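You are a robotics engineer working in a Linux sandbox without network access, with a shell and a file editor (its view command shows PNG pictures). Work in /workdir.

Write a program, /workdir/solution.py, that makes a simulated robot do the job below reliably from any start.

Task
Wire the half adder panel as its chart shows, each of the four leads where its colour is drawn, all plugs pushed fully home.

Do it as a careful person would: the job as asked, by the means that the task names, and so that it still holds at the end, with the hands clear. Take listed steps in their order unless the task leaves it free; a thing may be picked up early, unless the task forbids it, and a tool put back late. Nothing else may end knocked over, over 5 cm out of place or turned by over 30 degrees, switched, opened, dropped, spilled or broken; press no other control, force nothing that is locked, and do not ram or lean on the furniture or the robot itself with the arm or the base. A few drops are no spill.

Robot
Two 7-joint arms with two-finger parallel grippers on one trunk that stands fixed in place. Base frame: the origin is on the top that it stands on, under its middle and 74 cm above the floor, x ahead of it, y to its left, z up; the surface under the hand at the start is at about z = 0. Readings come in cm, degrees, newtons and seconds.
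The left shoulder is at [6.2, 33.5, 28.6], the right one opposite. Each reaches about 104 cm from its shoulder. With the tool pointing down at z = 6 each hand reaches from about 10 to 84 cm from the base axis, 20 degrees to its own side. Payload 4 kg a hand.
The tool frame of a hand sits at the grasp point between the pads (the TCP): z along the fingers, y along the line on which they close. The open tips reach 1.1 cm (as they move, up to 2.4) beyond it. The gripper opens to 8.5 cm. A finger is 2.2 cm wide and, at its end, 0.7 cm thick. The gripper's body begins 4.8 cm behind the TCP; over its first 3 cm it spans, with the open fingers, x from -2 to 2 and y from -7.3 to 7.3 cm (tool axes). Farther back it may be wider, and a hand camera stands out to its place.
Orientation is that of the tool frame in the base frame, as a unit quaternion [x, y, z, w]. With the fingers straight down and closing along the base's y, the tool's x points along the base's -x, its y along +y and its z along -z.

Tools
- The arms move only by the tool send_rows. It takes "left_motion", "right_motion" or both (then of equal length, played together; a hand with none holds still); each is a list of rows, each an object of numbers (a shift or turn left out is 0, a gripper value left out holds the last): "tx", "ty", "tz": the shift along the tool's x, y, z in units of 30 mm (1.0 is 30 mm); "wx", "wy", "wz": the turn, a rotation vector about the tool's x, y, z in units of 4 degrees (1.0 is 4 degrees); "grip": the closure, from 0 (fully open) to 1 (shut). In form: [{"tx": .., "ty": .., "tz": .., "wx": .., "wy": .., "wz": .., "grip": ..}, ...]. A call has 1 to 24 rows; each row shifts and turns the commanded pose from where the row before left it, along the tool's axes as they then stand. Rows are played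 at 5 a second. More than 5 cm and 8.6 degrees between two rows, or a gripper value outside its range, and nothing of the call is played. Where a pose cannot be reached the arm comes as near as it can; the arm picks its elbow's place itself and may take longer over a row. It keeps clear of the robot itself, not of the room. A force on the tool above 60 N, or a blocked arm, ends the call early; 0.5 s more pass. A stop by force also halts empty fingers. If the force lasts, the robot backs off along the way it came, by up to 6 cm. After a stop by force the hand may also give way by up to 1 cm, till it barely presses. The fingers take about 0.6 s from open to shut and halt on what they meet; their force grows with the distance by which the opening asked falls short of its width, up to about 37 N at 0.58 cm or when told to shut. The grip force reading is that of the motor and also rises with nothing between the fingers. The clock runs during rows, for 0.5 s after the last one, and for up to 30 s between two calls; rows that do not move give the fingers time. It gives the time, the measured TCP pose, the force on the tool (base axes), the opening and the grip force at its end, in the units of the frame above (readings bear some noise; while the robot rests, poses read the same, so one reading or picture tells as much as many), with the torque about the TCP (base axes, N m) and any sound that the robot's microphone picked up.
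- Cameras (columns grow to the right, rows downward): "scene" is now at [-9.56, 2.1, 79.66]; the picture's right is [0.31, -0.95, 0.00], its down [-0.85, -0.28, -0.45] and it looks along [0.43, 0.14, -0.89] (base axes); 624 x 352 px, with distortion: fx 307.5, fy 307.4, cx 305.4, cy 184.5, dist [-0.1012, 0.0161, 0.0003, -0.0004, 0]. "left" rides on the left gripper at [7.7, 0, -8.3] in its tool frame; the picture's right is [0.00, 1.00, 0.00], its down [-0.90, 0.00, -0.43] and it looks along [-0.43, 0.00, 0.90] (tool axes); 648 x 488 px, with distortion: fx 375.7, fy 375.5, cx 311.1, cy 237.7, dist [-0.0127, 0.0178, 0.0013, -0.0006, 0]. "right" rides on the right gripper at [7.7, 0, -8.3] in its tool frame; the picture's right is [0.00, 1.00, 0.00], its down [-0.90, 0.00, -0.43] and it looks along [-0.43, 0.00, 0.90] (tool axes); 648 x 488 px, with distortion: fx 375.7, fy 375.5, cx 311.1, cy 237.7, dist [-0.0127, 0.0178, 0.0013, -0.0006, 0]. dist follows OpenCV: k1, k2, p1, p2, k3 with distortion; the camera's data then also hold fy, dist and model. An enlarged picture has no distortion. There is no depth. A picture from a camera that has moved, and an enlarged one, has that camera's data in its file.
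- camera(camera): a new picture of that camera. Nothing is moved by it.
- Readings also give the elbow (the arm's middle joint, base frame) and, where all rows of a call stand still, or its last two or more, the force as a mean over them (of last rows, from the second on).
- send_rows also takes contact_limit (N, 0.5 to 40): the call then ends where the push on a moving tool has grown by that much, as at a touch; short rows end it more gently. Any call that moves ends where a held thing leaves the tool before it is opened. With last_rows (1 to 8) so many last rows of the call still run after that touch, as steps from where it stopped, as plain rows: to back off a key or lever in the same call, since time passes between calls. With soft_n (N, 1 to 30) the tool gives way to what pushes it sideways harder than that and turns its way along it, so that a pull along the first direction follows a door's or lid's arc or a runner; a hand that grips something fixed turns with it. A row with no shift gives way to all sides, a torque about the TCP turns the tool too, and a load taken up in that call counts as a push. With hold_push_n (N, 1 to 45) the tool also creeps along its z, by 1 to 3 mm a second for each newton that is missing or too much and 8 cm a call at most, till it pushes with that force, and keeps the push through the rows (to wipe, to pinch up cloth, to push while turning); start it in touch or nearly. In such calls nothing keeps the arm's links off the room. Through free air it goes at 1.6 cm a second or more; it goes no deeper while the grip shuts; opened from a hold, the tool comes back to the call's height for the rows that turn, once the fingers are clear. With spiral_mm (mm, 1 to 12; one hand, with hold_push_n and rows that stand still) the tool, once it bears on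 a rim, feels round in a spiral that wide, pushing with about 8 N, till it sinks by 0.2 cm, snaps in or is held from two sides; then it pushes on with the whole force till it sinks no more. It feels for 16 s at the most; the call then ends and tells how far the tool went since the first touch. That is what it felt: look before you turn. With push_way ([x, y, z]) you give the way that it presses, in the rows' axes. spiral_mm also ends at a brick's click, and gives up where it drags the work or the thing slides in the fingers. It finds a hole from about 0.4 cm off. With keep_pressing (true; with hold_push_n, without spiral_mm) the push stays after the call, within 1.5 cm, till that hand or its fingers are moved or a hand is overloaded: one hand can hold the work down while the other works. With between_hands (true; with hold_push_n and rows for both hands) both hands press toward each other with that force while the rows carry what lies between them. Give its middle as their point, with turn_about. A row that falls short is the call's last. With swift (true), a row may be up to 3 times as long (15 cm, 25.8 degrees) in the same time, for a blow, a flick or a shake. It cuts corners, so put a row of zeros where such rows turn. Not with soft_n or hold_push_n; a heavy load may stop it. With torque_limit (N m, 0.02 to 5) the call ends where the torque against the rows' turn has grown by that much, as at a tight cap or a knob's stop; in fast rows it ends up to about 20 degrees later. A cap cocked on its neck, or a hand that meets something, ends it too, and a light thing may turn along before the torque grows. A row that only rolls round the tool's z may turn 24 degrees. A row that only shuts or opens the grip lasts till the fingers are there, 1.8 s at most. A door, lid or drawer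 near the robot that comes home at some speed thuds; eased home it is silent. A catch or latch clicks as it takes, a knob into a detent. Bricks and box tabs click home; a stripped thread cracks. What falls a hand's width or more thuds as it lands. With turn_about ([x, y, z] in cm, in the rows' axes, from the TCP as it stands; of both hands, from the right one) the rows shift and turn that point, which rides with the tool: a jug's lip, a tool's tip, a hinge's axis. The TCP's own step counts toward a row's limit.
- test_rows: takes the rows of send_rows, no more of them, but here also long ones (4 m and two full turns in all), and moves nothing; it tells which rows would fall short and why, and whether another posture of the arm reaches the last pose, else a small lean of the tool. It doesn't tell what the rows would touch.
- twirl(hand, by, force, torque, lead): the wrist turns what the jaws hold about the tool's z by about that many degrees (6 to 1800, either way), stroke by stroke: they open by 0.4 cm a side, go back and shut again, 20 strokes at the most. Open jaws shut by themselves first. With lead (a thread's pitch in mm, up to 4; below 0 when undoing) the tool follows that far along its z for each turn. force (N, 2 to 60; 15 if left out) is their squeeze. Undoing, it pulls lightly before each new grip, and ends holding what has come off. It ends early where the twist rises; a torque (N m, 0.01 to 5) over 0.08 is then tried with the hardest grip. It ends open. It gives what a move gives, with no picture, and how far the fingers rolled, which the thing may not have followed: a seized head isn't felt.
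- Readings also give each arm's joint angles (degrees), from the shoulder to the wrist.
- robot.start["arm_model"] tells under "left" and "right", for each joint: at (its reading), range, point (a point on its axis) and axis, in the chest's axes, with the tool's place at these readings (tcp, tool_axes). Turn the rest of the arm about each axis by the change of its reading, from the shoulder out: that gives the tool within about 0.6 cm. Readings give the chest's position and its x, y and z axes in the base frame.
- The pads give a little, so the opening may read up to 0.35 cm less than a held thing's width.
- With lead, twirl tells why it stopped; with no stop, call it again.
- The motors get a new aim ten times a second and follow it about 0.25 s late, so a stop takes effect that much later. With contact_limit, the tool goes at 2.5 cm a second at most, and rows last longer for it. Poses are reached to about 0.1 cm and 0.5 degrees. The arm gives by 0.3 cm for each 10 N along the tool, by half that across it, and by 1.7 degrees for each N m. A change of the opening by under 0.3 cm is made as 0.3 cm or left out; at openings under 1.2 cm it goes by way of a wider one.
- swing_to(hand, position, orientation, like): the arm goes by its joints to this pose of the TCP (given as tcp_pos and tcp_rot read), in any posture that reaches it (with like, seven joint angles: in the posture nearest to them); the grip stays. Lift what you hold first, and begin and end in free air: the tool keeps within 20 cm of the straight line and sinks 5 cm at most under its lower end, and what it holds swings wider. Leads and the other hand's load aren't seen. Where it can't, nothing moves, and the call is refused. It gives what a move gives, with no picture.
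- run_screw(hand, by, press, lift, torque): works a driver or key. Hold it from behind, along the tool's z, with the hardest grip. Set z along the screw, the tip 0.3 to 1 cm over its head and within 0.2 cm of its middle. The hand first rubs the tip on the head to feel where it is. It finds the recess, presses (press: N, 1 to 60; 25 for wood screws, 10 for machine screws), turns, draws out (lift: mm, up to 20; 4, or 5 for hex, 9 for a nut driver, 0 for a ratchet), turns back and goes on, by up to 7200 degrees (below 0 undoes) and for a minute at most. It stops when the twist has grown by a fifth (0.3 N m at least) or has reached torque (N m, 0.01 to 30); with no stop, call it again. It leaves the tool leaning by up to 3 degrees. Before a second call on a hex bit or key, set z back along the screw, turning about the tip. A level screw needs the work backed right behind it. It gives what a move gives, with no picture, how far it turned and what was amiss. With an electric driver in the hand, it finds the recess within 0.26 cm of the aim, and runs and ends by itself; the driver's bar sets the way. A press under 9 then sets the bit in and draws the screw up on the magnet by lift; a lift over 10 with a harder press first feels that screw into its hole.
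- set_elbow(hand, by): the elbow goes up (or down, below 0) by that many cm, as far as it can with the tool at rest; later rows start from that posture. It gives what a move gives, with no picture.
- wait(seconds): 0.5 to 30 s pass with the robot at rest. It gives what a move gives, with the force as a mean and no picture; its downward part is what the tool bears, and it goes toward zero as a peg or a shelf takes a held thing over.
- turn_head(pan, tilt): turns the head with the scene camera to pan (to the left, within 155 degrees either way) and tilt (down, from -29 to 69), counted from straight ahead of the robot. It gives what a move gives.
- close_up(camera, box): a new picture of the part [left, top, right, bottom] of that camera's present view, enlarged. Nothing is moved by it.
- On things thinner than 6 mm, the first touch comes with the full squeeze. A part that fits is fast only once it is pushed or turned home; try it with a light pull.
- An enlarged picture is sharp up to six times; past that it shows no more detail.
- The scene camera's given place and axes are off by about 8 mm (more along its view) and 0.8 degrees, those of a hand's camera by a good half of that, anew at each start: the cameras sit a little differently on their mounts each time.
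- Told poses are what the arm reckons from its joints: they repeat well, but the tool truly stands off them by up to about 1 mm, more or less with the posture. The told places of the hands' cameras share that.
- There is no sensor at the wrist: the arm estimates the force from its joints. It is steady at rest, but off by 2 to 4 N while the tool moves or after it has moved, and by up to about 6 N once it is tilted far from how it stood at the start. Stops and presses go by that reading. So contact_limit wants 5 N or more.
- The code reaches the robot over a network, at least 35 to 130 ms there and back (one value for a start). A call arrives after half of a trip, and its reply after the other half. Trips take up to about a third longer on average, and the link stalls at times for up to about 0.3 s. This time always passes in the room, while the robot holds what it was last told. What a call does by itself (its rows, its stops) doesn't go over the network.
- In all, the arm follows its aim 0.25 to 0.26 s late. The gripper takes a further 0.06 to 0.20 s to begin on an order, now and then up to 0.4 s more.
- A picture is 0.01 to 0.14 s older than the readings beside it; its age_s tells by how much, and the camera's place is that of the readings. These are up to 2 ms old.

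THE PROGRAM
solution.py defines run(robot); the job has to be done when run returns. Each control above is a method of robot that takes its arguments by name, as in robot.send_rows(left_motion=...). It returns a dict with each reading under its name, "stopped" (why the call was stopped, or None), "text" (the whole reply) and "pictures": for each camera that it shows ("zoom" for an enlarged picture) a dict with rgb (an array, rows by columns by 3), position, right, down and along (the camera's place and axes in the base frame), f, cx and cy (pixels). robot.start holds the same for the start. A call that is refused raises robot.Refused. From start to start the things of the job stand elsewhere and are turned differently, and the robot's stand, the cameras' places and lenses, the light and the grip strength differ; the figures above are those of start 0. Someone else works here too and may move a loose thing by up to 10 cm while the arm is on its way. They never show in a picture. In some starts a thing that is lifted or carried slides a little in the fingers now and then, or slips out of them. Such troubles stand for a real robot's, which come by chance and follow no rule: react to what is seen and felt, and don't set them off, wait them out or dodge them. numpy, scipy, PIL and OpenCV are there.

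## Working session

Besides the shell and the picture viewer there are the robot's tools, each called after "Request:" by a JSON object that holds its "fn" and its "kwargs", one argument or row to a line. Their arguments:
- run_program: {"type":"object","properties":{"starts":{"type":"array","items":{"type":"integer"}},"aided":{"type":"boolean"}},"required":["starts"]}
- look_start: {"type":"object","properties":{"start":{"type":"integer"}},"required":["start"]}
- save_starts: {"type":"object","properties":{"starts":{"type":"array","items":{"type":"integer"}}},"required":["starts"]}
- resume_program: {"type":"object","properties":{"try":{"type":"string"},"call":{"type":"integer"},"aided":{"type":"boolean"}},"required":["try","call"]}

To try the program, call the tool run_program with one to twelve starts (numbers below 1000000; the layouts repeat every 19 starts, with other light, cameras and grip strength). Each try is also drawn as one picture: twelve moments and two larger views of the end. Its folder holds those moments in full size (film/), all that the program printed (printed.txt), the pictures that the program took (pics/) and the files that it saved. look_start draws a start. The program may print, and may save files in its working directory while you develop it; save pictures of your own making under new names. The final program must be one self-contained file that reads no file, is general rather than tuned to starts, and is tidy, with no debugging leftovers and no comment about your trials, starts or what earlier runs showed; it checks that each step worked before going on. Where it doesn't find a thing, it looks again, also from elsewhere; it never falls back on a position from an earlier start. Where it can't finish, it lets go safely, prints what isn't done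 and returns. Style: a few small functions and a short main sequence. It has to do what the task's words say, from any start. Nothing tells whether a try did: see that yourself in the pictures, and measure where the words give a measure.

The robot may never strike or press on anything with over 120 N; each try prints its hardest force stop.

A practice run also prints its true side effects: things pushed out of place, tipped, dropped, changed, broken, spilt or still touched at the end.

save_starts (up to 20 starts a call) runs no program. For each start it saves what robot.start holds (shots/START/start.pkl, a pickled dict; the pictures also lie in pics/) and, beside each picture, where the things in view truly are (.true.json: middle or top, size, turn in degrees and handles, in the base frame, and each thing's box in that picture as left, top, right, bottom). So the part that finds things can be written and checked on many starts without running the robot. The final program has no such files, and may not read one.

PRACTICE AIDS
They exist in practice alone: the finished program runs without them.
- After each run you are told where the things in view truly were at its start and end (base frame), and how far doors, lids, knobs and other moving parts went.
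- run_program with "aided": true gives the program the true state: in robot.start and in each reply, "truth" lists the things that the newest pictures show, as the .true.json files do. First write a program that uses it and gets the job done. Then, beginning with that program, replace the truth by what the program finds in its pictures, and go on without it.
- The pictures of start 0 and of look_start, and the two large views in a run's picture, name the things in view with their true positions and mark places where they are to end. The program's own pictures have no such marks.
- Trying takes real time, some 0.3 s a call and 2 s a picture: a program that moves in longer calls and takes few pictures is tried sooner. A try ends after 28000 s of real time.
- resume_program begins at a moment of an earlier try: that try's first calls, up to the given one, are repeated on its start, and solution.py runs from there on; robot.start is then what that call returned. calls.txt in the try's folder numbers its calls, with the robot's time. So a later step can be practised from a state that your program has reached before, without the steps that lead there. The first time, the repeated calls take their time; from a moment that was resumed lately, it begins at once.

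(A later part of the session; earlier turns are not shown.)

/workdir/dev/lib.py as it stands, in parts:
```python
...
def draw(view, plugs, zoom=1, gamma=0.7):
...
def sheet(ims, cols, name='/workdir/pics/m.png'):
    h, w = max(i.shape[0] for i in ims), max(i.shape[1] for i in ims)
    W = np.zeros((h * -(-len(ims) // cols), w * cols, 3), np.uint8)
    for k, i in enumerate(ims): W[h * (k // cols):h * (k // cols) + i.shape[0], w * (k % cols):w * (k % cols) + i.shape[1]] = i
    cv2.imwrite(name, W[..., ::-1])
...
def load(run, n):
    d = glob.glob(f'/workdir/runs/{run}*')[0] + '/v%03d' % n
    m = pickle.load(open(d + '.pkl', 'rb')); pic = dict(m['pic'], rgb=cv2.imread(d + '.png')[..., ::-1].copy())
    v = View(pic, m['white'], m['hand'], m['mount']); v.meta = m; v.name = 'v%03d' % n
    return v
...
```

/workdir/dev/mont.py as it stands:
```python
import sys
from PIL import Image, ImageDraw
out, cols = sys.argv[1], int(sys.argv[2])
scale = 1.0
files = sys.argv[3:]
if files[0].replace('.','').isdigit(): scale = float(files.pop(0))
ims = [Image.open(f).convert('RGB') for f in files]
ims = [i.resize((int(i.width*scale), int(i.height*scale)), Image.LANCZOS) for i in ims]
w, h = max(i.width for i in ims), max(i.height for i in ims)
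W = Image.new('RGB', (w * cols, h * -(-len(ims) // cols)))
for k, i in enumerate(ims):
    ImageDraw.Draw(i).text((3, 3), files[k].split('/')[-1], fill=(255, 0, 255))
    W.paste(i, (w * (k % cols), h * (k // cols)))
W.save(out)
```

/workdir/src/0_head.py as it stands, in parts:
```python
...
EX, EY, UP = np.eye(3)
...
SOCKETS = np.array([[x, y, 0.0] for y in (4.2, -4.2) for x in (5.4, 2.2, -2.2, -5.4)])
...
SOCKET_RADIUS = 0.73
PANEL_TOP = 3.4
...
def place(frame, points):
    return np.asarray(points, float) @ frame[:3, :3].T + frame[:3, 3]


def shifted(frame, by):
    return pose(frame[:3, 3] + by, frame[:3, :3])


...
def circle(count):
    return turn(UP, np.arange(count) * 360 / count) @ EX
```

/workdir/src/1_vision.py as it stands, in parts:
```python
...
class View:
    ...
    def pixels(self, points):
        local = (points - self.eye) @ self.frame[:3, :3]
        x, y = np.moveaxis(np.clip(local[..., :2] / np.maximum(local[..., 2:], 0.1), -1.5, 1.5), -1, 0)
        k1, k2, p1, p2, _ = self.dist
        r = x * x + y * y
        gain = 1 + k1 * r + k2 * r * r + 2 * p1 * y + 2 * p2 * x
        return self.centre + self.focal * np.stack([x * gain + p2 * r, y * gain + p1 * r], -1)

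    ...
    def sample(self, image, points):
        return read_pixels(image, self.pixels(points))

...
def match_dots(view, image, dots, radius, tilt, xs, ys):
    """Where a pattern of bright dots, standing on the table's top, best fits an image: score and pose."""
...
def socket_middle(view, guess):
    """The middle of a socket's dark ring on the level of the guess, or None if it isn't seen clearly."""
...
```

```bash
cd /workdir; grep -v -E " fit |travel| bear| grip|TEXT" runs/009_start6/printed.txt | cut -c1-240
```

```text
[    0|   3]  locate_panel -> [31.64 11.97  3.4 ]
[   11|  12]  white_of -> [1.   1.   0.91]
[   11|  13]  learn_wiring -> ['red', 'yellow', 'blue', 'green', 'red', 'blue', 'yellow', 'green']
[   39|  34]  fit_mount -> (array([-0.1 ,  0.05, -0.15]), array([-0.41,  0.15,  0.08]), array([32.53, 13.02,  3.38]), np.float64(0.02))
[   39|  34]  white_of -> [1.03 1.   0.89]
[   61|  55]  fit_mount -> (array([-0.2 , -0.09, -0.46]), array([0.26, 0.05, 0.  ]), array([32.69, 12.92,  3.35]), np.float64(-0.53))
[   61|  55]  white_of -> [1.03 1.   0.87]
[   61|  55] plug_in ======== red 4
[   68|  61]  find v007 yellow ['c=[17.54 15.1   0.62] yaw=-65.9 tilt=89.9', 'c=[15.94 18.77  0.61] yaw=-67.6 tilt=90.3']  TRUE [15.7, 18.6, 0.6] -66.0 90; [17.3, 15.0, 0.6] -66.0 90
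[   68|  61]  find v007 blue ['c=[16.98 24.3   0.6 ] yaw=-85.2 tilt=90.4']  TRUE [16.6, 28.2, 0.6] -85.0 90; [16.9, 24.2, 0.6] -85.0 90
[   73|  67]  find v009 yellow ['c=[15.88 18.75  0.68] yaw=-65.4 tilt=90.3', 'c=[17.51 15.11  0.82] yaw=-64.1 tilt=92.9']  TRUE [15.7, 18.6, 0.6] -66.0 90; [17.3, 15.0, 0.6] -66.0 90
[   73|  68]  find v009 blue ['c=[16.95 24.22  0.63] yaw=-83.2 tilt=90.2', 'c=[16.56 28.25  0.64] yaw=-85.7 tilt=91.1']  TRUE [16.6, 28.2, 0.6] -85.0 90; [16.9, 24.2, 0.6] -85.0 90
[   78|  75]  find v011 red ['c=[32.77 -7.42  0.59] yaw=-85.0 tilt=90.1', 'c=[32.75 -3.32  0.6 ] yaw=-89.4 tilt=90.4']  TRUE [32.5, -3.3, 0.6] -87.0 90; [32.7, -7.3, 0.6] -87.0 90
[   78|  76]  find v011 green ['c=[23.33 -4.39  0.31] yaw=-104.8 tilt=88.9', 'c=[22.4  -8.19  0.58] yaw=-108.3 tilt=97.0']  TRUE [23.0, -4.4, 0.6] -104.0 90; [22.0, -8.3, 0.6] -104.0 90
[   82|  86]  plan_pick -> None
[   82|  92]  plan_rescue -> ('right', 'c=[32.77 -3.54  0.03] yaw=-87.0 tilt=78.5')
[  113| 119] lay_down 
[  133| 144]  find v020 red ['c=[ 29.89 -15.44   0.6 ] yaw=-62.4 tilt=89.8', 'c=[33.01 -7.55  0.4 ] yaw=-91.0 tilt=87.5']  TRUE [29.9, -15.4, 0.7] -61.0 90; [32.7, -7.3, 0.6] -91.0 90
[  133| 144]  find v020 green ['c=[23.26 -4.35  0.19] yaw=-105.2 tilt=88.9', 'c=[22.27 -8.34  0.04] yaw=-104.4 tilt=91.4']  TRUE [23.0, -4.4, 0.6] -104.0 90; [22.0, -8.3, 0.6] -103.0 90
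[  136| 152]  plan_pick -> ('left', 'c=[ 29.94 -15.56   0.43] yaw=-61.2 tilt=88.7')
[  176| 197]  sight_socket -> [37.91  8.83  3.38]
[  201| 230] plug_in ======== red 0
[  205| 236]  find v034 red ['c=[32.08 -6.14  0.58] yaw=-38.6 tilt=89.8']  TRUE [37.9, 8.8, 4.5] 2.0 1; [32.0, -6.1, 1.0] -20.0 75
[  205| 237]  find v034 yellow ['c=[17.64 14.85  0.64] yaw=-64.4 tilt=91.3', 'c=[17.35 15.34  4.73] yaw=-26.7 tilt=128.9']  TRUE [15.7, 18.6, 0.6] -66.0 90; [17.3, 15.0, 0.6] -66.0 90
[  205| 237]  find v034 blue ['c=[16.62 23.86  0.8 ] yaw=-121.1 tilt=58.2']  TRUE [16.6, 28.2, 0.6] -85.0 90; [16.9, 24.2, 0.6] -85.0 90
[  205| 237]  find v034 green ['c=[23.06 -4.44  0.6 ] yaw=-104.6 tilt=90.0', 'c=[21.99 -8.37  0.6 ] yaw=-98.2 tilt=90.0']  TRUE [23.0, -4.4, 0.6] -104.0 90; [22.0, -8.3, 0.6] -103.0 90
[  209| 243]  plan_pick -> ('left', 'c=[32.04 -6.15  1.13] yaw=-38.5 tilt=82.9')
[  243| 285]  sight_socket -> [37.9  17.16  3.46]
[  248| 293]   STOP left send_rows stopped in row 11 (left hand): the force on the tool changed by as much as was asked; the commanded pose now lies on the row's line, as far along as t
A upper: the plug does not go home
[  310| 394] plug_in ======== red 0
[  316| 400]  find v049 red ['c=[38.25 17.17  2.81] yaw=-44.4 tilt=16.4']  TRUE [37.9, 8.8, 4.5] 2.0 1; [37.9, 17.2, 4.5] 46.0 1
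[  316| 400]  find v049 yellow ['c=[15.93 18.62  0.59] yaw=-64.3 tilt=90.2', 'c=[17.63 15.    0.6 ] yaw=-63.7 tilt=91.7']  TRUE [15.7, 18.6, 0.6] -66.0 90; [17.3, 15.0, 0.6] -66.0 90
[  316| 401]  find v049 blue ['c=[16.76 24.2   0.59] yaw=-88.1 tilt=90.4', 'c=[17.63 28.6  -0.17] yaw=-122.3 tilt=38.0']  TRUE [16.6, 28.2, 0.6] -85.0 90; [16.9, 24.2, 0.6] -85.0 90
[  320| 407]  plan_pick -> ('left', 'c=[37.96 17.2   4.41] yaw=9.8 tilt=2.6')
[  343| 432]  sight_socket -> [37.91 17.14  3.43]
[  385| 501] plug_in ======== yellow 1
[  391| 507]  find v062 red ['c=[38.14 17.16  2.84] yaw=-27.1 tilt=13.5']  TRUE [37.9, 8.8, 4.5] 2.0 0; [37.9, 17.2, 4.5] 51.0 0
[  391| 508]  find v062 yellow ['c=[15.74 18.63  0.61] yaw=-66.8 tilt=91.1', 'c=[17.45 14.93  0.6 ] yaw=-64.6 tilt=90.9']  TRUE [15.7, 18.6, 0.6] -66.0 90; [17.3, 15.0, 0.6] -66.0 90
[  391| 508]  find v062 blue ['c=[16.77 24.24  0.56] yaw=-86.4 tilt=89.8', 'c=[17.7  28.34  0.29] yaw=-129.6 tilt=35.3']  TRUE [16.6, 28.2, 0.6] -85.0 90; [16.9, 24.2, 0.6] -85.0 90
[  395| 516]  plan_pick -> ('left', 'c=[15.69 18.64  0.44] yaw=-65.7 tilt=90.2')
[  414| 527]   STOP left send_rows stopped in row 8 (left hand): the arm was blocked (upper arm on something outside); the commanded pose is now the measured one
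A lower: the fingers did not close on the plug alone
[  422| 530]   STOP left send_rows stopped in row 2 (left hand): the arm was blocked (upper arm on something outside); the commanded pose is now the measured one
[  423| 531]   STOP left send_rows stopped in row 2 (left hand): the arm was blocked; the commanded pose is now the measured one
[  425| 531] plug_in ======== yellow 1
[  432| 537]  find v071 red ['c=[37.98 17.17  3.37] yaw=-73.1 tilt=13.3']  TRUE [37.9, 8.8, 4.5] 2.0 0; [37.9, 17.2, 4.5] 51.0 0
[  432| 537]  find v071 yellow ['c=[15.84 18.59  0.61] yaw=-64.6 tilt=90.1', 'c=[17.57 14.96  0.63] yaw=-65.0 tilt=90.6']  TRUE [15.7, 18.6, 0.6] -66.0 90; [17.3, 15.0, 0.6] -66.0 90
[  432| 538]  find v071 blue ['c=[16.9  24.14  0.6 ] yaw=-83.5 tilt=89.8', 'c=[16.4  28.12  0.64] yaw=-84.6 tilt=90.9']  TRUE [16.6, 28.2, 0.6] -85.0 90; [16.9, 24.2, 0.6] -85.0 90
[  436| 545]  plan_pick -> ('left', 'c=[15.76 18.6   0.64] yaw=-65.5 tilt=90.7')
[  451| 554]   STOP left send_rows stopped in row 3 (left hand): the arm was blocked (upper arm on something outside); the commanded pose is now the measured one
A lower: something is in the way above the plug
[  455| 556]   STOP left send_rows stopped in row 2 (left hand): the arm was blocked; the commanded pose is now the measured one
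[  456| 556] plug_in ======== yellow 1
[  464| 563]  find v079 red ['c=[39.97 19.36  5.32] yaw=106.8 tilt=14.4']  TRUE [37.9, 8.8, 4.5] 2.0 0; [37.9, 17.2, 4.5] 51.0 0
[  464| 564]  find v079 yellow ['c=[15.78 18.54  0.62] yaw=-64.7 tilt=91.0', 'c=[17.43 14.86  0.63] yaw=-63.8 tilt=90.1']  TRUE [15.7, 18.6, 0.6] -66.0 90; [17.3, 15.0, 0.6] -66.0 90
[  464| 564]  find v079 blue ['c=[16.79 24.12  0.6 ] yaw=-83.4 tilt=89.5', 'c=[16.4  28.09  0.63] yaw=-87.7 tilt=89.3']  TRUE [16.6, 28.2, 0.6] -85.0 90; [16.9, 24.2, 0.6] -85.0 90
[  468| 572]  plan_pick -> ('left', 'c=[15.78 18.6   0.72] yaw=-65.5 tilt=90.6')
[  485| 582]   STOP left send_rows stopped in row 6 (left hand): the arm was blocked (upper arm on something outside); the commanded pose is now the measured one
A lower: the fingers did not close on the plug alone
[  492| 586]   STOP left send_rows stopped in row 2 (left hand): the arm was blocked (upper arm on something outside); the commanded pose is now the measured one
[  492| 587]   STOP left send_rows stopped in row 2 (left hand): the arm was blocked; the commanded pose is now the measured one
[  494| 587] plug_in ======== blue 5
[  501| 594]  find v088 red ['c=[38.07 17.06  3.15] yaw=-68.1 tilt=10.6', 'c=[43.42 19.12  2.42] yaw=149.3 tilt=121.5', 'c=[42.52 16.64  0.26] yaw=62.8 tilt=24.0']  TRUE [37.9, 8.8, 4.5] 2.0 0; [37.9, 17.2, 4.5] 51.0 0
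[  501| 595]  find v088 blue ['c=[16.6  28.18  0.6 ] yaw=-86.9 tilt=90.0', 'c=[16.94 24.22  0.6 ] yaw=-84.9 tilt=90.0']  TRUE [16.6, 28.2, 0.6] -85.0 90; [16.9, 24.2, 0.6] -85.0 90
[  505| 605]  plan_pick -> ('left', 'c=[16.95 24.24  0.66] yaw=-85.3 tilt=90.6')
[  543| 641]  sight_socket -> [34.7   8.79  3.41]
[  568| 674] plug_in ======== blue 2
[  574| 680]  find v102 yellow ['c=[15.98 18.66  0.69] yaw=-64.2 tilt=89.9', 'c=[17.55 15.01  0.67] yaw=-66.7 tilt=91.1']  TRUE [15.7, 18.6, 0.6] -66.0 90; [17.3, 15.0, 0.6] -66.0 90
[  574| 680]  find v102 blue ['c=[20.24 25.71  0.61] yaw=-116.6 tilt=90.2']  TRUE [20.3, 25.6, 0.7] -114.0 87; [34.7, 8.8, 4.5] -30.0 1
[  578| 687]  plan_pick -> ('left', 'c=[20.32 25.6   0.57] yaw=-114.1 tilt=87.5')
[  618| 722]  sight_socket -> [30.29 17.26  3.38]
[  640| 750] plug_in ======== yellow 6
[  655| 758]  find v114 red ['c=[38.3  17.59  2.94] yaw=-45.6 tilt=16.7']  TRUE [37.9, 8.8, 4.5] 2.0 0; [37.9, 17.2, 4.5] 51.0 0
[  655| 759]  find v114 yellow ['c=[15.61 18.66  0.6 ] yaw=-67.2 tilt=90.4', 'c=[17.33 15.02  0.58] yaw=-67.3 tilt=89.8']  TRUE [15.7, 18.6, 0.6] -66.0 90; [17.3, 15.0, 0.6] -66.0 90
[  655| 760]  find v114 green ['c=[23.21 -4.49  0.38] yaw=-99.1 tilt=88.0']  TRUE [23.0, -4.4, 0.6] -104.0 90; [22.0, -8.3, 0.6] -103.0 90
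[  659| 768]  plan_pick -> ('left', 'c=[15.76 18.65  0.6 ] yaw=-64.7 tilt=91.1')
[  691| 782]   STOP left send_rows stopped in row 3 (left hand): the arm was blocked (upper arm on something outside); the commanded pose is now the measured one
AND upper: something is in the way above the plug
[  695| 784]   STOP left send_rows stopped in row 2 (left hand): the arm was blocked; the commanded pose is now the measured one
[  696| 785] plug_in ======== yellow 6
[  704| 792]  find v122 yellow ['c=[15.83 18.64  0.61] yaw=-65.8 tilt=90.1', 'c=[17.55 14.95  0.56] yaw=-63.2 tilt=90.6']  TRUE [15.7, 18.6, 0.6] -66.0 90; [17.3, 15.0, 0.6] -66.0 90
[  708| 799]  plan_pick -> ('left', 'c=[15.73 18.64  0.52] yaw=-65.6 tilt=90.3')
[  724| 808]   STOP left send_rows stopped in row 7 (left hand): the arm was blocked (upper arm on something outside); the commanded pose is now the measured one
AND upper: the fingers did not close on the plug alone
[  730| 811]   STOP left send_rows stopped in row 1 (left hand): the arm was blocked (upper arm on something outside); the commanded pose is now the measured one
[  731| 811]   STOP left send_rows stopped in row 2 (left hand): the arm was blocked; the commanded pose is now the measured one
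[  732| 812] plug_in ======== yellow 6
[  740| 818]  find v131 yellow ['c=[15.88 18.58  0.65] yaw=-64.1 tilt=90.4', 'c=[17.58 14.92  0.64] yaw=-62.0 tilt=90.4']  TRUE [15.7, 18.6, 0.6] -66.0 90; [17.3, 15.0, 0.6] -66.0 90
[  743| 825]  plan_pick -> ('left', 'c=[15.83 18.62  0.79] yaw=-65.5 tilt=90.4')
[  760| 834]   STOP left send_rows stopped in row 6 (left hand): the arm was blocked (upper arm on something outside); the commanded pose is now the measured one
AND upper: the fingers did not close on the plug alone
[  768| 838]   STOP left send_rows stopped in row 2 (left hand): the arm was blocked; the commanded pose is now the measured one
[  770| 838] plug_in ======== green 7
[  777| 842]   swing off [ 42.07  -0.41   0.13 111.   -21.9   61.15  72.32] [ 27.8  -0.1 -14.4 110.7 -21.6  61.   71.9]
[  778| 844]  find v140 red ['c=[38.07  8.73  3.01] yaw=-4.8 tilt=13.0']  TRUE [37.9, 8.8, 4.5] 2.0 0; [37.9, 17.2, 4.5] 51.0 0
[  778| 844]  find v140 yellow ['c=[15.16 17.98  1.21] yaw=-116.9 tilt=39.4', 'c=[17.21 14.79  0.68] yaw=-69.5 tilt=87.5']  TRUE [15.7, 18.6, 0.6] -66.0 90; [17.3, 15.0, 0.6] -66.0 90
[  778| 845]  find v140 green ['c=[22.3  -8.36  0.49] yaw=-104.6 tilt=90.1', 'c=[23.26 -4.49  0.77] yaw=-102.0 tilt=90.4']  TRUE [23.0, -4.4, 0.6] -104.0 90; [22.0, -8.3, 0.6] -103.0 90
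[  781| 850]  plan_pick -> ('left', 'c=[22.05 -8.31  0.54] yaw=-103.0 tilt=88.6')
[  818| 883]  sight_socket -> [27.1   8.84  3.38]
[  842| 906] plug_in ======== green 3
[  847| 911]  find v154 green ['c=[22.73 -3.37  0.62] yaw=-59.0 tilt=90.0']  TRUE [22.6, -3.4, 0.8] -72.0 80; [27.1, 8.8, 4.5] 15.0 1
[  850| 916]  plan_pick -> None
[  850| 920]  plan_rescue -> ('left', 'c=[22.63 -3.4   0.92] yaw=-59.8 tilt=89.1')
[  875| 935] lay_down 
[  899| 956]  find v161 yellow ['c=[15.92 18.61  0.61] yaw=-62.6 tilt=90.4', 'c=[17.55 14.96  0.68] yaw=-63.2 tilt=92.4']  TRUE [15.7, 18.6, 0.6] -66.0 90; [17.3, 15.0, 0.6] -66.0 90
[  905| 962]  find v163 yellow ['c=[15.9  18.76  0.64] yaw=-65.5 tilt=94.4', 'c=[32.04 22.44  1.89] yaw=126.1 tilt=10.1']  TRUE [15.7, 18.6, 0.6] -66.0 90; [17.3, 15.0, 0.6] -66.0 90
[  905| 963]  find v163 blue ['c=[39.34 22.44  1.69] yaw=96.0 tilt=26.5']  TRUE [30.3, 17.2, 4.5] 14.0 1; [34.7, 8.8, 4.5] -30.0 0
[  911| 966]   swing off [ 42.07  -0.41   0.13 111.   -21.9   61.15  72.32] [ 26.5   0.1 -15.8 110.4 -21.5  61.1  71.9]
[  912| 968]  find v165 red ['c=[38.24  8.85  2.79] yaw=8.3 tilt=12.9']  TRUE [37.9, 8.8, 4.5] 2.0 0; [37.9, 17.2, 4.5] 51.0 0
[  912| 969]  find v165 yellow ['c=[15.14 17.98  1.  ] yaw=-116.2 tilt=37.2', 'c=[17.21 14.85  0.62] yaw=-69.5 tilt=90.2']  TRUE [15.7, 18.6, 0.6] -66.0 90; [17.3, 15.0, 0.6] -66.0 90
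[  912| 969]  find v165 green ['c=[26.85 -6.12  0.58] yaw=-80.3 tilt=89.8']  TRUE [26.6, -6.2, 0.6] -78.0 90; [27.1, 8.8, 4.5] 15.0 1
[  915| 975]  plan_pick -> ('left', 'c=[26.64 -6.21  0.54] yaw=-78.7 tilt=92.2')
[  952|1016]  sight_socket -> [27.14 17.32  3.33]
```

```bash
cd /workdir; sed -n '/plug_in ======== yellow 1/,/plug_in ======== blue 5/p' runs/009_start6/printed.txt | grep -v find | cut -c1-220; sed -n '/plug_in ======== red 0/,/plug_in ======== yellow 1/p' runs/009_start6/printed.txt | grep -v find | cut -c1-220; ls runs/009_start6/film
```

```text
[  385| 501] plug_in ======== yellow 1
[  390| 505]  travel left n 361 i 13 q [ 11. -17. -16. 118. -15.  74.  68.] tcp [21.7 16.3 32.3]
[  395| 512]  fit ['v064', 'v066'] [0.92 0.92] c=[15.69 18.64  0.44] yaw=-65.7 tilt=90.2 d [-0.16  0.17  0.08] [-1.9 -0.2]  TRUE [15.7, 18.6, 0.6] -66.0 90
[  395| 513]  fit ['v065', 'v067'] [0.92 0.9 ] c=[17.33 14.99  0.5 ] yaw=-65.6 tilt=89.8 d [-0.1  -0.2   0.18] [ 4.8 -0.7]  TRUE [17.3, 15.0, 0.6] -66.0 90
[  395| 516]  plan_pick -> ('left', 'c=[15.69 18.64  0.44] yaw=-65.7 tilt=90.2')
[  406| 520]  travel left n 52 i 0 q [ -4.  36. -17. 120. -18.  65. 156.] tcp [22.9 18.6 13.4]
[  407| 522]  fit ['v068', 'v069'] [0.79 0.92] c=[15.72 18.65  0.64] yaw=-65.9 tilt=88.4 d [ 0.16  0.   -0.04] [-0.2 -1.8]  TRUE [15.7, 18.6, 0.6] -66.0 90
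[  411| 525]  fit ['v068', 'v069', 'v070'] [0.79 0.92 0.92] c=[15.74 18.66  0.65] yaw=-65.8 tilt=88.5 d [ 0.01  0.01 -0.02] [0.1 0.1]  TRUE [15.7, 18.6, 0.6] -66.0 90
[  414| 527]   STOP left send_rows stopped in row 8 (left hand): the arm was blocked (upper arm on something outside); the commanded pose is now the measured one
A lower: the fingers did not close on the plug alone
[  422| 530]   STOP left send_rows stopped in row 2 (left hand): the arm was blocked (upper arm on something outside); the commanded pose is now the measured one
[  423| 531]   STOP left send_rows stopped in row 2 (left hand): the arm was blocked; the commanded pose is now the measured one
[  425| 531] plug_in ======== yellow 1
[  431| 535]  travel left n 361 i 10 q [ -0. -13. -22. 114. -17.  77.  87.] tcp [23.2 16.1 32.4]
[  436| 542]  fit ['v073', 'v075'] [0.92 0.92] c=[15.76 18.6   0.64] yaw=-65.5 tilt=90.7 d [ 0.07 -0.16 -0.04] [2.2 1.3]  TRUE [15.7, 18.6, 0.6] -66.0 90
[  436| 542]  fit ['v074', 'v076'] [0.92 0.92] c=[17.4  14.98  0.68] yaw=-65.7 tilt=89.4 d [ 0.02 -0.05  0.16] [ 1.7 -0.5]  TRUE [17.3, 15.0, 0.6] -66.0 90
[  436| 545]  plan_pick -> ('left', 'c=[15.76 18.6   0.64] yaw=-65.5 tilt=90.7')
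[  445| 550]  travel left n 51 i 0 q [ -5.  36. -17. 119. -17.  65. 156.] tcp [23.  18.6 13.3]
[  446| 552]  fit ['v077', 'v078'] [0.76 0.92] c=[15.73 18.65  0.69] yaw=-65.5 tilt=90.5 d [0.04 0.05 0.  ] [-0.  -0.2]  TRUE [15.7, 18.6, 0.6] -66.0 90
[  451| 554]   STOP left send_rows stopped in row 3 (left hand): the arm was blocked (upper arm on something outside); the commanded pose is now the measured one
A lower: something is in the way above the plug
[  455| 556]   STOP left send_rows stopped in row 2 (left hand): the arm was blocked; the commanded pose is now the measured one
[  456| 556] plug_in ======== yellow 1
[  462| 560]  travel left n 361 i 10 q [  0. -13. -22. 114. -17.  76.  87.] tcp [23.2 16.1 32.3]
[  468| 568]  fit ['v081', 'v083'] [0.92 0.9 ] c=[15.78 18.6   0.72] yaw=-65.5 tilt=90.6 d [0.12 0.06 0.  ] [0.9 0.5]  TRUE [15.7, 18.6, 0.6] -66.0 90
[  468| 569]  fit ['v082', 'v084'] [0.92 0.92] c=[17.4  14.98  0.74] yaw=-65.7 tilt=89.7 d [ 0.01 -0.13  0.16] [ 5.2 -0.8]  TRUE [17.3, 15.0, 0.6] -66.0 90
[  468| 572]  plan_pick -> ('left', 'c=[15.78 18.6   0.72] yaw=-65.5 tilt=90.6')
[  476| 575]  travel left n 52 i 0 q [ -4.  36. -17. 119. -17.  65. 156.] tcp [23.  18.6 13.4]
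[  478| 577]  fit ['v085', 'v086'] [0.76 0.92] c=[15.69 18.67  0.56] yaw=-65.7 tilt=89.2 d [-0.19  0.1   0.05] [-0.1 -1.4]  TRUE [15.7, 18.6, 0.6] -66.0 90
[  482| 580]  fit ['v085', 'v086', 'v087'] [0.76 0.86 0.92] c=[15.78 18.67  0.79] yaw=-65.8 tilt=89.6 d [ 0.24 -0.03 -0.09] [-0.1  0.4]  TRUE [15.7, 18.6, 0.6] -66.0 90
[  485| 582]   STOP left send_rows stopped in row 6 (left hand): the arm was blocked (upper arm on something outside); the commanded pose is now the measured one
A lower: the fingers did not close on the plug alone
[  492| 586]   STOP left send_rows stopped in row 2 (left hand): the arm was blocked (upper arm on something outside); the commanded pose is now the measured one
[  492| 587]   STOP left send_rows stopped in row 2 (left hand): the arm was blocked; the commanded pose is now the measured one
[  494| 587] plug_in ======== blue 5
[  201| 230] plug_in ======== red 0
[  204| 233]  travel left n 470 i 12 q [67. 17. -2. 82.  0. 80. 21.] tcp [21.7 -8.4 32.9]
[  209| 241]  fit ['v036', 'v037'] [0.79 0.78] c=[32.04 -6.15  1.13] yaw=-38.5 tilt=82.9 d [ 0.4  -0.03  0.2 ] [-1.  -6.9]  TRUE [32.0, -6.1, 1.0] -20.0 75
[  209| 243]  plan_pick -> ('left', 'c=[32.04 -6.15  1.13] yaw=-38.5 tilt=82.9')
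[  218| 249]  travel left n 65 i 0 q [ 23.  40.  -4.  96. -40.  61. 128.] tcp [38.3 -3.1 14. ]
[  219| 251]  fit ['v038', 'v039'] [0.92 0.93] c=[32.02 -6.11  1.08] yaw=-38.2 tilt=80.3 d [-0.1   0.03 -0.01] [ 0.4 -2.7]  TRUE [32.0, -6.1, 1.0] -20.0 75
[  223| 254]  fit ['v038', 'v039', 'v040'] [0.92 0.93 0.93] c=[32.04 -6.11  1.13] yaw=-38.4 tilt=78.0 d [ 0.01 -0.   -0.02] [-0.2 -2.3]  TRUE [32.0, -6.1, 1.0] -20.0 75
[  227| 257]  grip 1.22 35.5 F [-0.1  0.8  2.1] tcp [32.99 -4.93  3.51]
[  240| 277]  travel left n 185 i 18 q [51. 44. -1. 92. 27. 83. 26.] tcp [38.1 15.  14.4]
[  240| 279]  fit ['v042'] [0.76] c=[38.05 17.03 12.42] yaw=-90.4 tilt=0.9 d [-0.01  0.05  0.05] [-0.9 -0.2]  TRUE [38.0, 17.2, 12.4] 47.0 3
[  243| 285]  fit ['v043'] [0.62] c=[38.11 17.17  6.9 ] yaw=-132.4 tilt=0.5 d [-0.   -0.01 -0.03] [-0.  -0.1]  TRUE [38.1, 17.3, 6.9] 47.0 2
[  243| 285]  sight_socket -> [37.9  17.16  3.46]
[  248| 293]   STOP left send_rows stopped in row 11 (left hand): the force on the tool changed by as much as was asked; the commanded pose now lies on the row's line, as far along as t
[  248| 294]  fit ['v044'] [0.38] c=[37.94 17.18  5.96] yaw=151.1 tilt=0.5 d [-0.   -0.01 -0.01] [-0. -0.]  TRUE [37.9, 17.3, 5.9] 47.0 2
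[  253| 304]  fit ['v045'] [0.4] c=[37.91 17.06  5.61] yaw=71.8 tilt=0.4 d [-0.   -0.01  0.06] [ 0.1 -0.1]  TRUE [37.9, 17.2, 5.6] 47.0 0
[  258| 312]   TEXT heard: snap snap
[  261| 317]  bear 24 F [-3.8 -2.  22. ] tcp [37.92 15.09  6.47]
[  267| 328]  fit ['v046'] [0.14] c=[37.92 17.16  4.53] yaw=-95.5 tilt=0.1 d [-0.   -0.02  0.04] [-0.1 -0. ]  TRUE [37.9, 17.2, 4.5] 46.0 1
[  269| 331]  grip 1.22 35.7 F [ 1.1 -0.3 -0.3] tcp [37.92 15.19  6.44]
[  278| 348]  bear 29 F [-3.4 -1.9 28.5] tcp [37.9  15.15  5.87]
[  284| 357]  fit ['v047'] [0.01] c=[37.89 17.16  4.59] yaw=89.0 tilt=0.1 d [ 0.    0.01 -0.03] [0.1 0. ]  TRUE [37.9, 17.2, 4.5] 46.0 1
[  286| 360]  grip 1.22 36.2 F [ 0.6 -1.7  1.1] tcp [37.95 15.29  6.4 ]
[  294| 373]  bear 34 F [-4.2 -2.2 32.7] tcp [37.9  15.21  5.84]
[  303| 388]  fit ['v048'] [0.03] c=[37.92 17.16  4.66] yaw=-90.2 tilt=0.2 d [ 0.   -0.02 -0.1 ] [-0.2 -0. ]  TRUE [37.9, 17.3, 4.5] 46.0 1
A upper: the plug does not go home
[  310| 394] plug_in ======== red 0
[  315| 397]  travel left n 361 i 13 q [ 11. -17. -15. 118. -15.  74.  68.] tcp [21.7 16.4 32.3]
[  320| 404]  fit ['v051', 'v052'] [0.67 0.65] c=[37.96 17.2   4.41] yaw=9.8 tilt=2.6 d [ 0.08  0.07 -1.07] [  2.1 -19.9]  TRUE [37.9, 17.2, 4.5] 46.0 1
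[  320| 407]  plan_pick -> ('left', 'c=[37.96 17.2   4.41] yaw=9.8 tilt=2.6')
[  327| 410]  travel left n 180 i 2 q [ 54.  34.  -2. 100.  36.  76.  36.] tcp [40.2 15.  19. ]
[  328| 412]  fit ['v053', 'v054'] [0.93 0.81] c=[37.93 17.28  4.49] yaw=-5.1 tilt=3.4 d [-0.06  0.04 -0.08] [-0.9  0.6]  TRUE [37.9, 17.2, 4.5] 46.0 1
[  331| 416]  fit ['v053', 'v054', 'v055'] [0.9  0.79 0.62] c=[37.92 17.25  4.52] yaw=-6.5 tilt=2.9 d [ 0.02  0.01 -0.03] [ 0.  -0.4]  TRUE [37.9, 17.2, 4.5] 46.0 1
[  335| 419]  grip 1.33 35.9 F [-0.7 -1.3  0.1] tcp [37.23 15.47  6.63]
[  339| 424]   TEXT heard: pop pop
[  340| 426]  travel left n 188 i 17 q [ 56.  40.  -1. 101.  34.  76.  29.] tcp [37.6 15.2 14.5]
[  340| 427]  fit ['v057'] [0.58] c=[38.16 17.09 12.43] yaw=99.5 tilt=0.0 d [ 0.   -0.04  0.03] [-0.1  0.1]  TRUE [38.1, 17.0, 12.4] 51.0 2
[  343| 432]  fit ['v058'] [0.35] c=[38.15 17.08  6.84] yaw=-117.8 tilt=0.2 d [ 0.   -0.04  0.02] [-0.2  0. ]  TRUE [38.1, 17.1, 6.9] 51.0 2
[  343| 432]  sight_socket -> [37.91 17.14  3.43]
[  348| 440]  fit ['v059'] [0.54] c=[37.91 17.11  5.51] yaw=168.7 tilt=0.1 d [-0.    0.01 -0.01] [-0.3 -0.1]  TRUE [37.8, 17.1, 5.6] 51.0 3
[  355| 454]  bear 24 F [-0.8 -0.1 20.3] tcp [37.32 15.18  6.87]
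[  361| 464]  fit ['v060'] [0.68] c=[37.77 17.18  4.87] yaw=75.7 tilt=0.2 d [-0.    0.13 -0.35] [ 0.2 -0. ]  TRUE [37.9, 17.2, 4.9] 51.0 1
[  364| 466]  grip 1.37 36.5 F [ 0.5 -0.4  1.4] tcp [37.27 15.28  6.78]
[  366| 471]   TEXT heard: snap snap
[  374| 486]  bear 29 F [-0.6 -2.2 27.2] tcp [37.36 15.26  5.88]
[  379| 494]  fit ['v061'] [0.64] c=[37.77 17.18  4.5 ] yaw=-105.0 tilt=1.0 d [-0.    0.16  0.03] [-1. -0.]  TRUE [37.9, 17.2, 4.5] 51.0 0
[  385| 501] plug_in ======== yellow 1
00_0s.png
01_31s.png
02_66s.png
03_113s.png
04_170s.png
05_240s.png
06_331s.png
07_456s.png
08_635s.png
09_743s.png
10_875s.png
11_1000s.png
```

View /workdir/runs/009_start6/film.png

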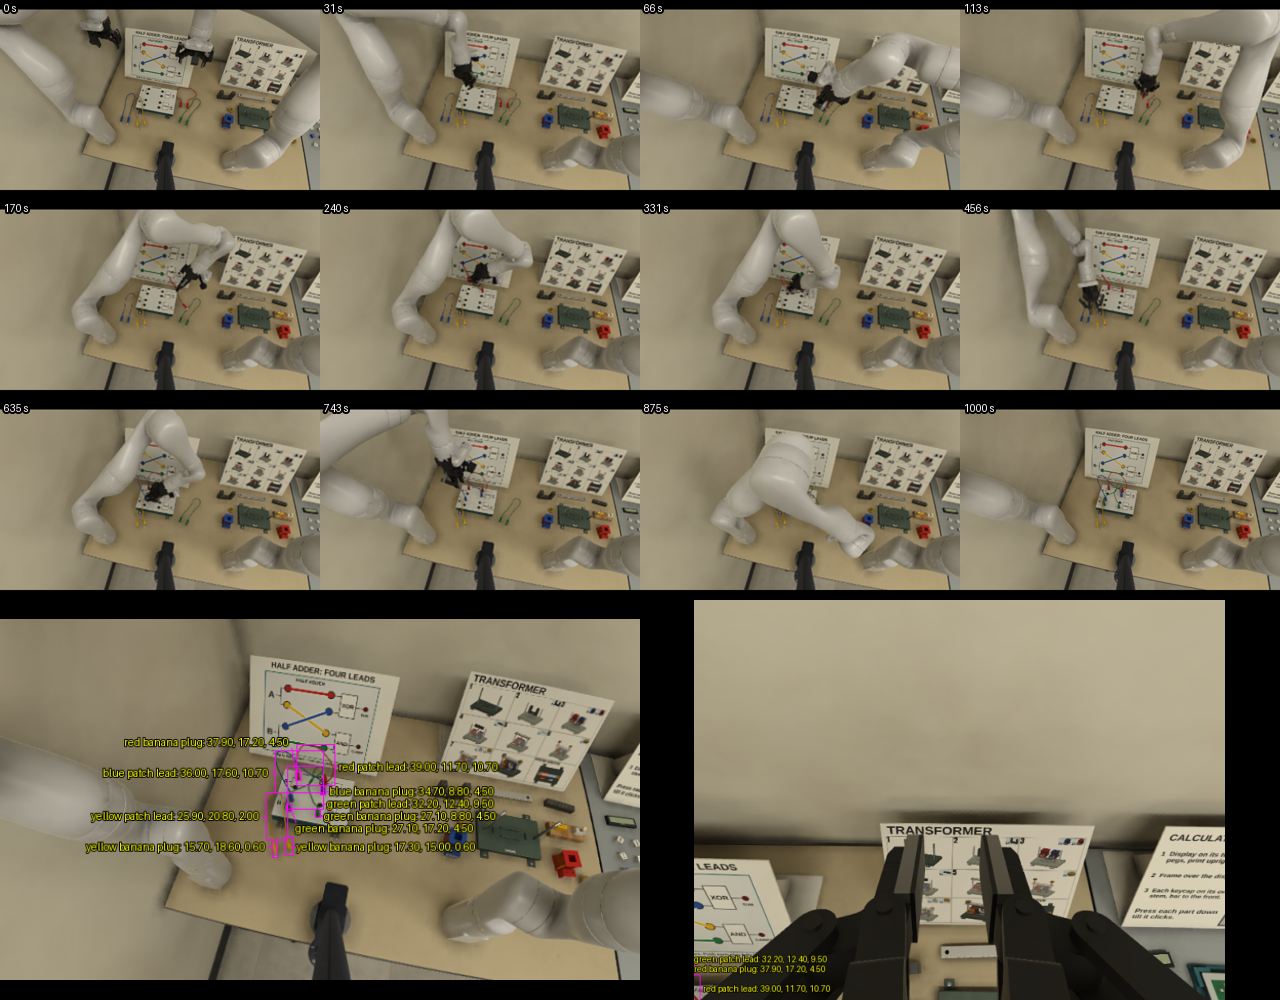

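```bash
cd /workdir; awk '$0~/ 40[0-9]\.| 41[0-9]\.| 42[0-9]\./' runs/009_start6/calls.txt | head -40; head -5 runs/009_start6/calls.txt; ls runs/009_start6/pics | sed -n 1,5p; cat runs/009_start6/pics/$(ls runs/009_start6/pics | grep json | sed -n 70p) | head -30
```

```text
278 400.9 s swing_to
279 403.2 s swing_to
280 405.5 s swing_to
281 405.6 s close_up
282 406.7 s send_rows
283 406.9 s close_up
284 410.9 s send_rows
285 411.1 s close_up
286 414.1 s send_rows
287 414.9 s send_rows
288 415.8 s send_rows
289 416.6 s send_rows
290 417.4 s send_rows
291 418.3 s send_rows
292 419.3 s send_rows
293 421.6 s send_rows
294 423.3 s send_rows
295 424.7 s send_rows
296 428.1 s swing_to
1 0.1 s camera
2 2.4 s send_rows
3 4.9 s swing_to
4 6.3 s send_rows
5 8.7 s swing_to
000_left.json
000_left.png
000_right.json
000_right.png
000_scene.json
{"position": [31.71, 15.49, 41.98], "right": [-1.0, 0.0016, 0.0001], "down": [0.0015, 0.9712, 0.2383], "along": [0.0003, 0.2383, -0.9712], "f": 1855.7, "cx": -310.1, "cy": 718.7, "age_s": 0.095}
```

```bash
cd /workdir; python dev/mont.py pics/m.png 3 0.7 runs/009_start8/v00[1-5].png; python dev/mont.py pics/m2.png 4 0.5 runs/009_start3/v009.png runs/009_start3/v01[0-9].png
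```

```text
(no output)
```

View /workdir/pics/m.png

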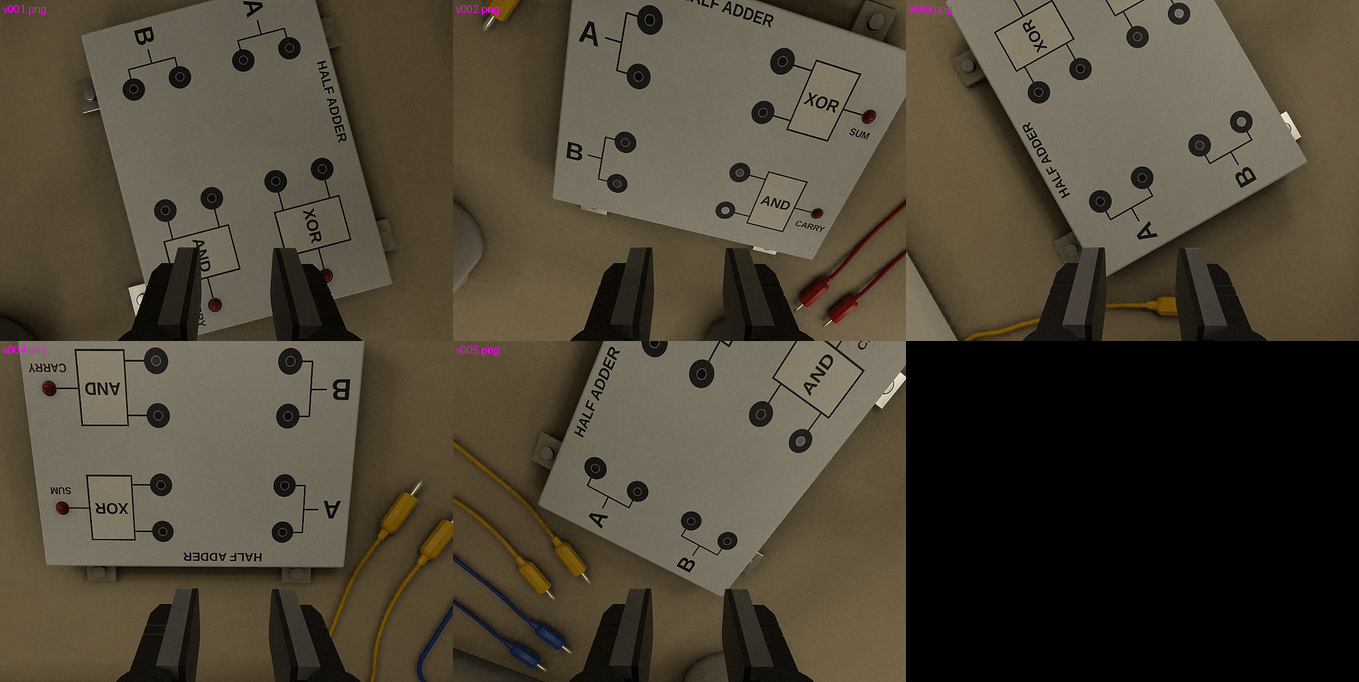

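View /workdir/pics/m2.png

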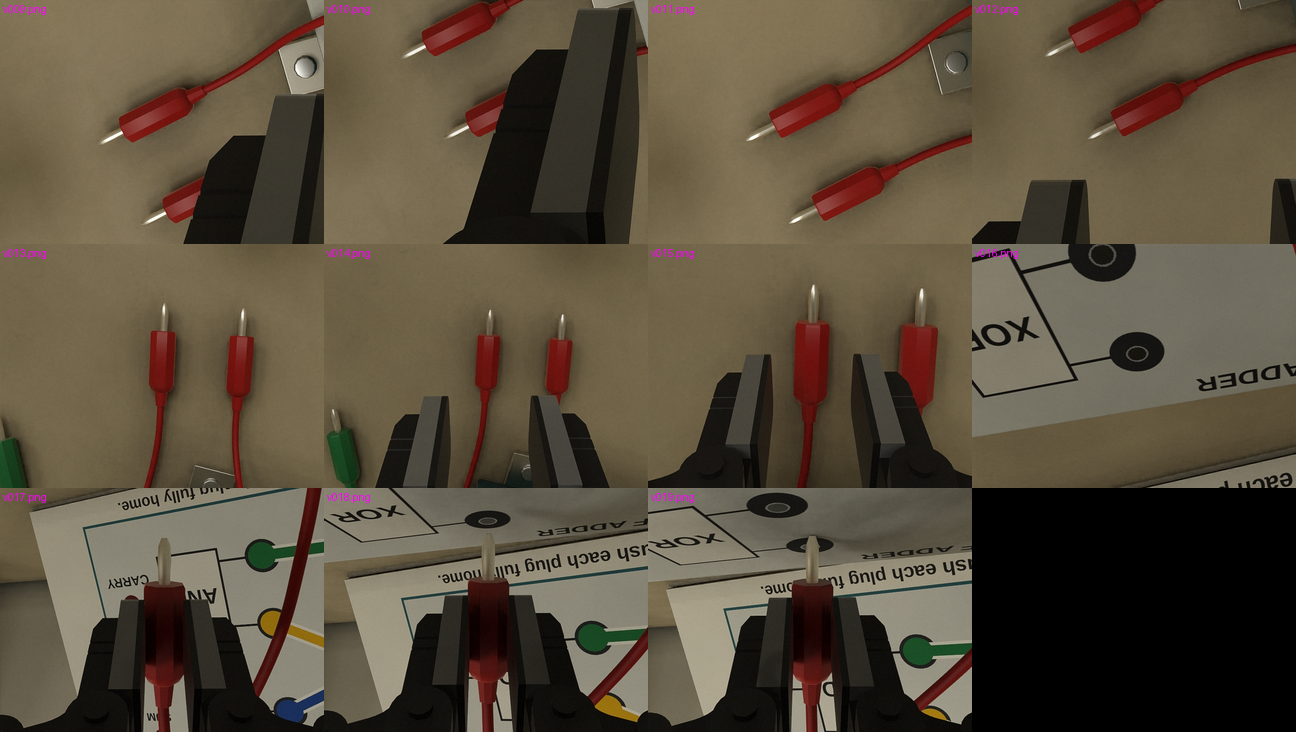

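```bash
cd /workdir; cat > dev/u6.py <<'E'
exec(open('/workdir/dev/lib.py').read())
views=[load('009_start8',n) for n in range(1,6)]
guess=views[0].meta['panel']
for view in views:
    darkness=255-view.smooth.max(2)
    s,f=match_dots(view,darkness,SOCKETS+PANEL_TOP*UP,SOCKET_RADIUS,np.eye(3),guess[0,3]+[-3,3],guess[1,3]+[-3,3])
    print(view.name,round(s,2),f[:3,3],np.degrees(f[1,0]), [socket_middle(view,place(shifted(f,PANEL_TOP*UP),k)) is not None for k in SOCKETS])
print([t for t in views[0].meta['truth'] if 'panel' in t['name']])
E
python dev/u6.py
```

```text
v001 0.64 [23.06 13.68  0.  ] -0.49999365382791894 [False, False, False, False, False, False, False, False]
v002 0.85 [23.5 12.7  0. ] -0.49999365382791894 [False, True, True, True, True, True, True, True]
v003 0.57 [21.75 12.26  0.  ] -0.49999365382791894 [False, False, False, False, False, False, False, False]
v004 0.75 [21.53 13.24  0.  ] -0.49999365382791894 [False, False, False, False, True, False, True, False]
v005 0.78 [22.51 11.93  0.  ] 0.49999365382791894 [True, True, True, True, False, True, True, True]
[]
```

```bash
cd /workdir; cat >> dev/u6.py <<'E'
ims=[]
for view in views:
    darkness=255-view.smooth.max(2)
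    s,f=match_dots(view,darkness,SOCKETS+PANEL_TOP*UP,SOCKET_RADIUS,np.eye(3),guess[0,3]+[-3,3],guess[1,3]+[-3,3])
    im=draw(view,[])
    for k in SOCKETS:
        g=place(shifted(f,PANEL_TOP*UP),k)
        cv2.polylines(im,[view.pixels(g+0.73*circle(24)).astype(np.int32)],True,(0,255,255))
        spokes, radii = circle(48), np.linspace(0.45, 1.0, 40)
        for _ in range(3):
            points = g + spokes[:, None] * radii[:, None]
            light = view.sample(view.rgb.max(2), points)
            dark, bright = np.percentile(light, [15, 80])
            edges = 0.45 + 0.55 * np.clip((bright - light) / (bright - dark + 1e-6), 0, 1).mean(1)
            fit = least_squares(lambda x: spokes[:, :2] @ x[:2] + x[2] - edges, [0, 0, SOCKET_RADIUS],loss="cauchy", f_scale=0.02)
            g = g + [*fit.x[:2], 0]
        print(view.name, fit.x.round(3), np.mean(np.abs(fit.fun) < 0.04).round(2), dark, bright)
    ims.append(im)
sheet(ims[:4],2)
E
python dev/u6.py | tail -40 | head -26
```

```text
v001 [0.05 0.03 0.8 ] 0.98 14.469254875183106 100.52241516113281
v001 [0.01 0.01 0.8 ] 0.98 15.594986963272095 101.23367767333984
v001 [-0.   0.   0.8] 0.98 16.265713596343993 104.90295867919922
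v001 [-0.01  0.01  0.8 ] 0.98 17.602314758300782 108.26128540039062
v001 [ 0.04 -0.02  0.8 ] 0.98 14.520243835449218 96.09432830810547
v001 [ 0.  -0.   0.8] 0.98 16.936300849914552 102.04526214599609
v001 [-0.  -0.   0.8] 0.98 20.09322805404663 108.15823211669922
v001 [-0.01 -0.01  0.8 ] 0.98 22.809869384765623 112.47196655273437
v002 [0.   0.   0.78] 0.98 19.355199241638182 108.50211486816406
v002 [0.   0.   0.78] 0.98 21.976386070251465 112.43226776123046
v002 [-0.    0.    0.78] 0.98 24.86286144256592 116.45750122070312
v002 [-0.    0.    0.78] 0.98 26.309723567962646 120.57066497802734
v002 [ 0.   -0.    0.79] 0.98 23.86531352996826 117.35710906982422
v002 [ 0.   -0.    0.79] 0.98 25.134305572509767 118.623681640625
v002 [-0.   -0.    0.79] 0.98 28.97799768447876 121.38787841796875
v002 [-0.   -0.    0.79] 0.98 32.49203453063965 125.70694122314453
v003 [0.  0.  0.8] 0.98 22.73535795211792 118.68846130371094
v003 [-0.   0.   0.8] 0.98 24.812418365478514 118.88953247070313
v003 [-0.02  0.02  0.8 ] 0.98 28.429077625274658 124.12882843017579
v003 [-0.17  0.08  0.62] 0.5 31.748770999908448 128.47787780761718
v003 [ 0.  -0.   0.8] 0.98 24.96861391067505 123.53914489746094
v003 [-0.  -0.   0.8] 0.98 26.451254463195802 124.78951110839844
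v003 [-0.02 -0.01  0.8 ] 0.98 31.692590045928956 127.96094818115235
v003 [-0.14 -0.07  0.59] 0.46 38.15399360656738 132.12533264160157
v004 [0.02 0.02 0.79] 0.98 19.03709888458252 112.26172485351563
v004 [0.   0.01 0.79] 0.98 19.93758659362793 111.76821441650391
```

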